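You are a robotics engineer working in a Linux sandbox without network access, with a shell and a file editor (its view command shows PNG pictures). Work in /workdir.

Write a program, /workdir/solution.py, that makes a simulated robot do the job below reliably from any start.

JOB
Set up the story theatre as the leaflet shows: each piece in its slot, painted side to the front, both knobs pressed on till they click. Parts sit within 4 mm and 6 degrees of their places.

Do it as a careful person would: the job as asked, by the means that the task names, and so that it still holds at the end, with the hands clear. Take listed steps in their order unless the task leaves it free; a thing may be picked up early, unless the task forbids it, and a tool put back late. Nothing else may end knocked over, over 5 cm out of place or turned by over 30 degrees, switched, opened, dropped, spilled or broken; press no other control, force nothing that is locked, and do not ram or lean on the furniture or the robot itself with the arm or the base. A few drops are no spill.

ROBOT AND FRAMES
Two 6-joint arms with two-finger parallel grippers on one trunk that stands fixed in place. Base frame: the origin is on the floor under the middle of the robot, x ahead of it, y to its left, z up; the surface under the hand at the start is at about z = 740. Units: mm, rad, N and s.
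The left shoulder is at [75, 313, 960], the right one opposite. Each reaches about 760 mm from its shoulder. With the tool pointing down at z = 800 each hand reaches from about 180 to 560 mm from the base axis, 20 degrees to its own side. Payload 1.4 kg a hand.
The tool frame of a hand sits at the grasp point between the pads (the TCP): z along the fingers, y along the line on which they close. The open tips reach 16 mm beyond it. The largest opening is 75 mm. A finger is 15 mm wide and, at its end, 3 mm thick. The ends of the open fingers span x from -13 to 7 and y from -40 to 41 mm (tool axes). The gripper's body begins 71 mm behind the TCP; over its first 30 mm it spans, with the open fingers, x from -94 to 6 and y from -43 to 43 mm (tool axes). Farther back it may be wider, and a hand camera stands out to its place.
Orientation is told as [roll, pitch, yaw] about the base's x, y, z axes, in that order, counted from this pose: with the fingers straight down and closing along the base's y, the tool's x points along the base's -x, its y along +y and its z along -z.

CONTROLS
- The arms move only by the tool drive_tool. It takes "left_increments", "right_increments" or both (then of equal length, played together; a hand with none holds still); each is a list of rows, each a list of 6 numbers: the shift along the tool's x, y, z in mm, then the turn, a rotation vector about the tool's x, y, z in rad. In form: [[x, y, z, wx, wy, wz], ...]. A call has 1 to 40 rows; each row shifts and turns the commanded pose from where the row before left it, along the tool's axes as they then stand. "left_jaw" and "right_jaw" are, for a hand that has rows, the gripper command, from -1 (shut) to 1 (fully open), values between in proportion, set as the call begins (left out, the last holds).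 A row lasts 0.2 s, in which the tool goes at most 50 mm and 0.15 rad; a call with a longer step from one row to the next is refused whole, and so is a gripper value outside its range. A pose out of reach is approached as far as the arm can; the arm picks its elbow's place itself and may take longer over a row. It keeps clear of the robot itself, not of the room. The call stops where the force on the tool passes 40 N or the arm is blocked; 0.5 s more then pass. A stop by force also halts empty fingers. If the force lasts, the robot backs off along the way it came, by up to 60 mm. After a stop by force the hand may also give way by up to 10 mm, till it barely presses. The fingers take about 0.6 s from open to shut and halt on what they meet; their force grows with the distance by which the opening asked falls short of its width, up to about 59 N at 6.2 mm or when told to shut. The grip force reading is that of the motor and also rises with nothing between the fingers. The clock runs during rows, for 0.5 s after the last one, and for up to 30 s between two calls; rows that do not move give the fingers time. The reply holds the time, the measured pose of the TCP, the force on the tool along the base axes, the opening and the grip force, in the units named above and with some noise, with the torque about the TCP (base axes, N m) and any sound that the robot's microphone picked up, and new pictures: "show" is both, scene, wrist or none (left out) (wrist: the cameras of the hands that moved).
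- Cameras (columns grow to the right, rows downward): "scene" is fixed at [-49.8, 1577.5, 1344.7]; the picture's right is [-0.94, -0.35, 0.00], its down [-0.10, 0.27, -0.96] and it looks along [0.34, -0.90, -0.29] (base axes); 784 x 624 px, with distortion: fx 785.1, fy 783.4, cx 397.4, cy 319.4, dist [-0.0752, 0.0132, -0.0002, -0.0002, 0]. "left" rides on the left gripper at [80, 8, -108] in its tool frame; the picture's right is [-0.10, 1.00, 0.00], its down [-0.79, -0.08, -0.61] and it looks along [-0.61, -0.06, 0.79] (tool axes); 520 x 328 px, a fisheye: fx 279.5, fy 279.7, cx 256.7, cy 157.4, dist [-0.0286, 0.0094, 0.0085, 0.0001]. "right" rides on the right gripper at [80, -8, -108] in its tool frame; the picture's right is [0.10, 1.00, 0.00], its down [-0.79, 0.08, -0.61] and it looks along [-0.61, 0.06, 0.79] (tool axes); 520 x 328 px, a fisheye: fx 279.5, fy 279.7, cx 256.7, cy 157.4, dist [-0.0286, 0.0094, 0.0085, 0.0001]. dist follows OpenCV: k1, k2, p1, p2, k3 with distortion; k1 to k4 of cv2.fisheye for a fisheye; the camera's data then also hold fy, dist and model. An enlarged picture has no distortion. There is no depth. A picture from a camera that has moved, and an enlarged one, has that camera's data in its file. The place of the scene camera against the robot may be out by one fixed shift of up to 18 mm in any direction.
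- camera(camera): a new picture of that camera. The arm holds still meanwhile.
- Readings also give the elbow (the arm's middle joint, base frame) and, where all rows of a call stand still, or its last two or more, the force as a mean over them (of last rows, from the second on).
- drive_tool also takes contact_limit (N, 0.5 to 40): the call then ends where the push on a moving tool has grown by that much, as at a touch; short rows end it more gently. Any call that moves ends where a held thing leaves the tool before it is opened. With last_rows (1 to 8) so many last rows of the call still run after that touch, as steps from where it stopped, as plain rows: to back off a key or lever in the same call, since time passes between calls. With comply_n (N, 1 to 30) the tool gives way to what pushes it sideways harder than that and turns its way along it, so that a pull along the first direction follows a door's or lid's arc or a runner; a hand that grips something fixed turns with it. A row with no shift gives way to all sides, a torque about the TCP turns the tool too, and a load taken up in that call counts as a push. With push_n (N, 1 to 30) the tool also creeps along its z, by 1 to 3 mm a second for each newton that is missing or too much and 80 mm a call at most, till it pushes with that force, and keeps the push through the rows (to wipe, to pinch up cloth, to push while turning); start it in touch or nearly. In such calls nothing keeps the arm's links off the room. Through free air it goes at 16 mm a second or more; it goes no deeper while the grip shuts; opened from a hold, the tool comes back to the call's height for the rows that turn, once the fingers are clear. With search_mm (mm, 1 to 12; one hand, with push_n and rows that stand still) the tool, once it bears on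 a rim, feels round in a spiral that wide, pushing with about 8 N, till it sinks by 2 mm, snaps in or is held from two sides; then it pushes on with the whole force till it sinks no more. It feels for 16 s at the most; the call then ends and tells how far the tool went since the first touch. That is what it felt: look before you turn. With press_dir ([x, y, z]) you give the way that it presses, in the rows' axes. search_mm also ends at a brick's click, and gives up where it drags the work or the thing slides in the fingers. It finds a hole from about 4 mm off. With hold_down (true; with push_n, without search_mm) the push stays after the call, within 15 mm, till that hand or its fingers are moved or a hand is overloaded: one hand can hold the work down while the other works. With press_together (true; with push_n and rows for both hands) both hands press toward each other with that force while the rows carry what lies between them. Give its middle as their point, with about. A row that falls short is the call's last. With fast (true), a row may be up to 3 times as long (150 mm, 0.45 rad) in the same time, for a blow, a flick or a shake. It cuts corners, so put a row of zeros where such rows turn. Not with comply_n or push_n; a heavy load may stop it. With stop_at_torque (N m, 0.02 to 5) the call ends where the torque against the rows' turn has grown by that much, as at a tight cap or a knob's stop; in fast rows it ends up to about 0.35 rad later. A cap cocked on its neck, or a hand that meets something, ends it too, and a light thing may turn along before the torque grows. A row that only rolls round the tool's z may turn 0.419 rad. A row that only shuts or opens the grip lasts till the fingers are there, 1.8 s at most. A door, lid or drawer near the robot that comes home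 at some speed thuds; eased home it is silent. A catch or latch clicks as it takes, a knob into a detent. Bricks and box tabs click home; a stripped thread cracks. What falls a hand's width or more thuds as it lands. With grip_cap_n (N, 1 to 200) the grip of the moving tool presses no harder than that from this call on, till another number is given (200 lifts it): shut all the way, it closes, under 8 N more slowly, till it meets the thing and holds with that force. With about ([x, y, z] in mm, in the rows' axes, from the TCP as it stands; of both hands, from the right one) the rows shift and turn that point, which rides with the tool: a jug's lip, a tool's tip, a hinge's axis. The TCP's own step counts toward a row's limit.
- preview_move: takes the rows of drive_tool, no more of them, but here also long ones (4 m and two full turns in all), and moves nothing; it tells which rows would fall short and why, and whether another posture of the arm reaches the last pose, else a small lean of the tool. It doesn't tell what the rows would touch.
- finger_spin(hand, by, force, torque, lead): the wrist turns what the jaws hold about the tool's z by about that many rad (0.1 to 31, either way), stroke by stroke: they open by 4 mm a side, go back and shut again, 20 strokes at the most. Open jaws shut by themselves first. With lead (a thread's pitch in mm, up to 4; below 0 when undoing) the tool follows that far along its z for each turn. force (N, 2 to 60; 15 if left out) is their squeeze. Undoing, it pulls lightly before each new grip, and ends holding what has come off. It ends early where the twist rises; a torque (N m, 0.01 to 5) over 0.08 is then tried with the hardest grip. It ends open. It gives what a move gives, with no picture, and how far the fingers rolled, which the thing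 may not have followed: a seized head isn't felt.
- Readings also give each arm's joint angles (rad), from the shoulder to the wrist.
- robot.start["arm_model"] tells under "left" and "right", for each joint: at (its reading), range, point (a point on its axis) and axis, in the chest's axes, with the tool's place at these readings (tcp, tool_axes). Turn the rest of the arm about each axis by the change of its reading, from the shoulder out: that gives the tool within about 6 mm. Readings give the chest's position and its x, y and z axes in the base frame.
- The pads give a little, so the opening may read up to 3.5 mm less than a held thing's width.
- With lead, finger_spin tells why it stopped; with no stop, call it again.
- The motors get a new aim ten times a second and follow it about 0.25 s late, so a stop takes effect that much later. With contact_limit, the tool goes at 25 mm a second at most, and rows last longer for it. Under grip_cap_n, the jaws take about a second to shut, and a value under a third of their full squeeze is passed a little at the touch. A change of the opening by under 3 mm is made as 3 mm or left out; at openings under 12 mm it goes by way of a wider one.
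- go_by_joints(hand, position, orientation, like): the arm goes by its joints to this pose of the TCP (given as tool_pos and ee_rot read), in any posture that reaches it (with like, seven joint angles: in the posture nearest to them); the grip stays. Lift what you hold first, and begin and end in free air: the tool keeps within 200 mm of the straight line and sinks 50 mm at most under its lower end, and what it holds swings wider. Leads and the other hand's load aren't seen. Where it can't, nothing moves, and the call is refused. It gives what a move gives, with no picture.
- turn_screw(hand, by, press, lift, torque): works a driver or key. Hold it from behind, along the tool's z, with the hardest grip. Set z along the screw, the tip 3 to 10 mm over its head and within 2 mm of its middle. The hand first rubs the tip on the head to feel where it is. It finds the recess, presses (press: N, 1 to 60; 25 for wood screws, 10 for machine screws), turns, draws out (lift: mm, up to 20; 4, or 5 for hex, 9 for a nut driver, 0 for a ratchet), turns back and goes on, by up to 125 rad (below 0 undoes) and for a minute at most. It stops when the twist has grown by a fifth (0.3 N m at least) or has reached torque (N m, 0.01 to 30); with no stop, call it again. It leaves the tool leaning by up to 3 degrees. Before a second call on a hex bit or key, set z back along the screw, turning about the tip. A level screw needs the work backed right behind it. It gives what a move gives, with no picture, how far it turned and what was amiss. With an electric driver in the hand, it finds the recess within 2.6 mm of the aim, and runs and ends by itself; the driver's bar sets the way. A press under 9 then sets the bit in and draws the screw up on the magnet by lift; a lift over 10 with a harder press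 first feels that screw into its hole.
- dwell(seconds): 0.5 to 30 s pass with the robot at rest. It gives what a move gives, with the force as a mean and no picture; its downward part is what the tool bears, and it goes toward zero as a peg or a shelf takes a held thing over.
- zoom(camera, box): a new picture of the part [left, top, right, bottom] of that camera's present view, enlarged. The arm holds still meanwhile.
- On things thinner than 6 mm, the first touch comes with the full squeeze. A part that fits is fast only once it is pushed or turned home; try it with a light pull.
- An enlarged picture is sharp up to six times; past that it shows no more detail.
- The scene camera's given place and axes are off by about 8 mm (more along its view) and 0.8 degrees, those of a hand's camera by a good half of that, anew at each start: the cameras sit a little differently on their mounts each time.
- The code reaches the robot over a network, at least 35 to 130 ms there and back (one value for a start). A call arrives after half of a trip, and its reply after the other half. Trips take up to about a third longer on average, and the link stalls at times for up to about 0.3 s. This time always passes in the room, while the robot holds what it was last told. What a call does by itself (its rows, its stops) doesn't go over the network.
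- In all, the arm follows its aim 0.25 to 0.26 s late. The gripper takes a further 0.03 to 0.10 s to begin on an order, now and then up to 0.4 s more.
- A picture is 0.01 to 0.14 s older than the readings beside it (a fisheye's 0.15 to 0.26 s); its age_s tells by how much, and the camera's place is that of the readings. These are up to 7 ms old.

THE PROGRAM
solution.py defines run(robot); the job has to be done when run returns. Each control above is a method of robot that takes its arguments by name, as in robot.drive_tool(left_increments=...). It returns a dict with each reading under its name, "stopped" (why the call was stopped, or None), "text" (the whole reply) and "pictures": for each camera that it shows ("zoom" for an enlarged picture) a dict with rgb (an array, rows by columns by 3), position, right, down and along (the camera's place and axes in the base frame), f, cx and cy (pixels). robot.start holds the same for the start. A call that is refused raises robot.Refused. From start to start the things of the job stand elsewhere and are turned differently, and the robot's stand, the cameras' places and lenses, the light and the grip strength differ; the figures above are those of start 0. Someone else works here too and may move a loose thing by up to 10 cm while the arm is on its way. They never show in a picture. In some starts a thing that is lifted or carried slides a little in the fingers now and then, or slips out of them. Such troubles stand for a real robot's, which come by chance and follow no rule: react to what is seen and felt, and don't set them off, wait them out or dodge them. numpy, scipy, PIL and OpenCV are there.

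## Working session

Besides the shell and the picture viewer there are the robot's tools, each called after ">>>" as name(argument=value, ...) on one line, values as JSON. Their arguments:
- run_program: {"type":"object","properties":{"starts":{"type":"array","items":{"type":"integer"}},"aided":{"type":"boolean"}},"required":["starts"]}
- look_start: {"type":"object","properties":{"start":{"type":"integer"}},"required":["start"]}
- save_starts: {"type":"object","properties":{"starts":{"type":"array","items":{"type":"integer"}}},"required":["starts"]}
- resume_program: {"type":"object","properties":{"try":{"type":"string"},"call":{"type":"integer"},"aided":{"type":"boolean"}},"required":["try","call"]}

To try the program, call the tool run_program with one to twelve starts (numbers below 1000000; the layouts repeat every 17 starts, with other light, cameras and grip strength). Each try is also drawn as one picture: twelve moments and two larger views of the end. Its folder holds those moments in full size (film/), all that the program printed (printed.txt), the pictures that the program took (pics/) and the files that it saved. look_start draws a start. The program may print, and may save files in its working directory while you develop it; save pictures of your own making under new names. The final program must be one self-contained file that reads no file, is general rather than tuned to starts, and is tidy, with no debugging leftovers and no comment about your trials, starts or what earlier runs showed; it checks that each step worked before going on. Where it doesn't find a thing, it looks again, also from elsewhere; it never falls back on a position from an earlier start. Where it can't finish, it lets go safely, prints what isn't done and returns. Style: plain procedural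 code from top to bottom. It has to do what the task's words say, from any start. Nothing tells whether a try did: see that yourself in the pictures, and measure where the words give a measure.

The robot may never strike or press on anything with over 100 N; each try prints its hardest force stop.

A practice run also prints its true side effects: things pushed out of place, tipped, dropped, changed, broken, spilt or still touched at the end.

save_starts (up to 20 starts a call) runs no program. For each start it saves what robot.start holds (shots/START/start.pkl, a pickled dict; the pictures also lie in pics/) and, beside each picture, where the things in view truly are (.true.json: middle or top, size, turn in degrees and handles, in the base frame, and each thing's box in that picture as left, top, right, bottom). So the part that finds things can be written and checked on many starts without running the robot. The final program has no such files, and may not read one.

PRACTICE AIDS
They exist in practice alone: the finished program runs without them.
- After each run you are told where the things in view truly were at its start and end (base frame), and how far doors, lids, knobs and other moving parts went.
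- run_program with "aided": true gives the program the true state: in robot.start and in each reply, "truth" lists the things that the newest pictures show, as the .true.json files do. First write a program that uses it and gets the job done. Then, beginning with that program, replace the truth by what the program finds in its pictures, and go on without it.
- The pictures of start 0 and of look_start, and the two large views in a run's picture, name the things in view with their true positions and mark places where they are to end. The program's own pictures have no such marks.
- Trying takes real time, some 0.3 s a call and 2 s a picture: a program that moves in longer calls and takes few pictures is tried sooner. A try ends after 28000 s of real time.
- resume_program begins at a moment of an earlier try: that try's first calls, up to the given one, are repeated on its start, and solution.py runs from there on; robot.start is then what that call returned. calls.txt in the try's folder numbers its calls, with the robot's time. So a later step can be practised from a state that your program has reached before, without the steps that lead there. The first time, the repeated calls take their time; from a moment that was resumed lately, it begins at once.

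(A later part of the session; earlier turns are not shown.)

View /workdir/v/a.png

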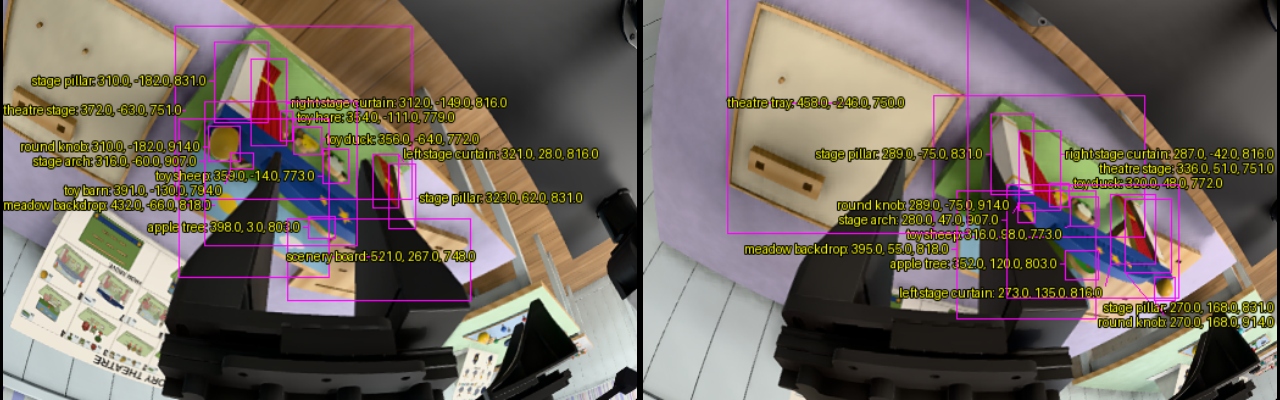

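View /workdir/v/b.png

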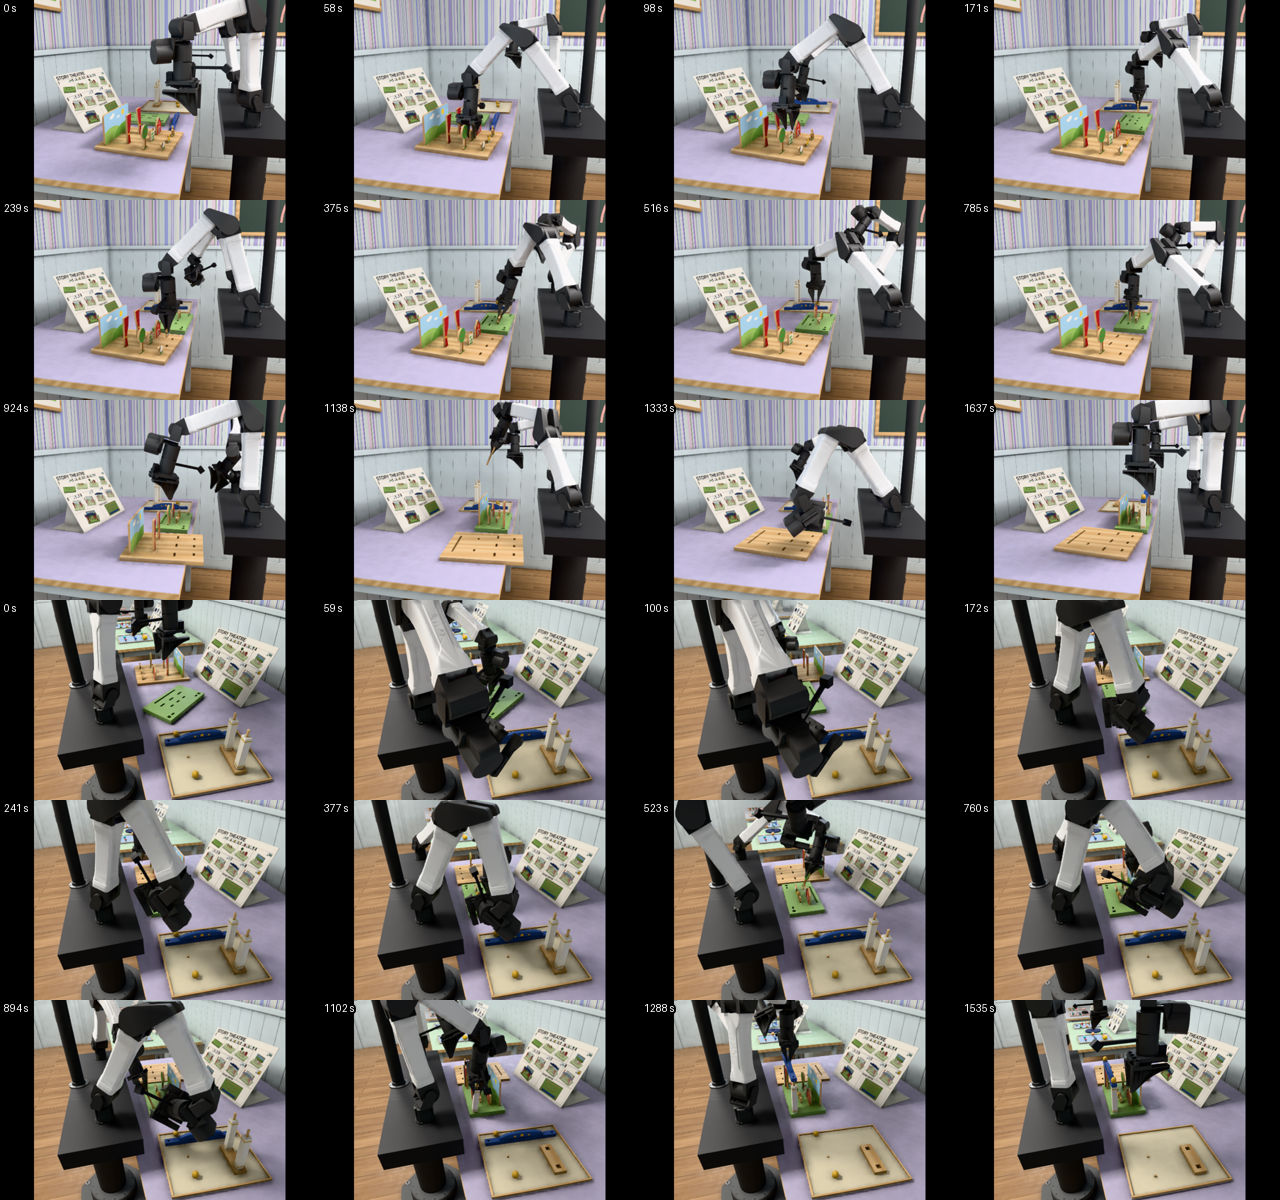

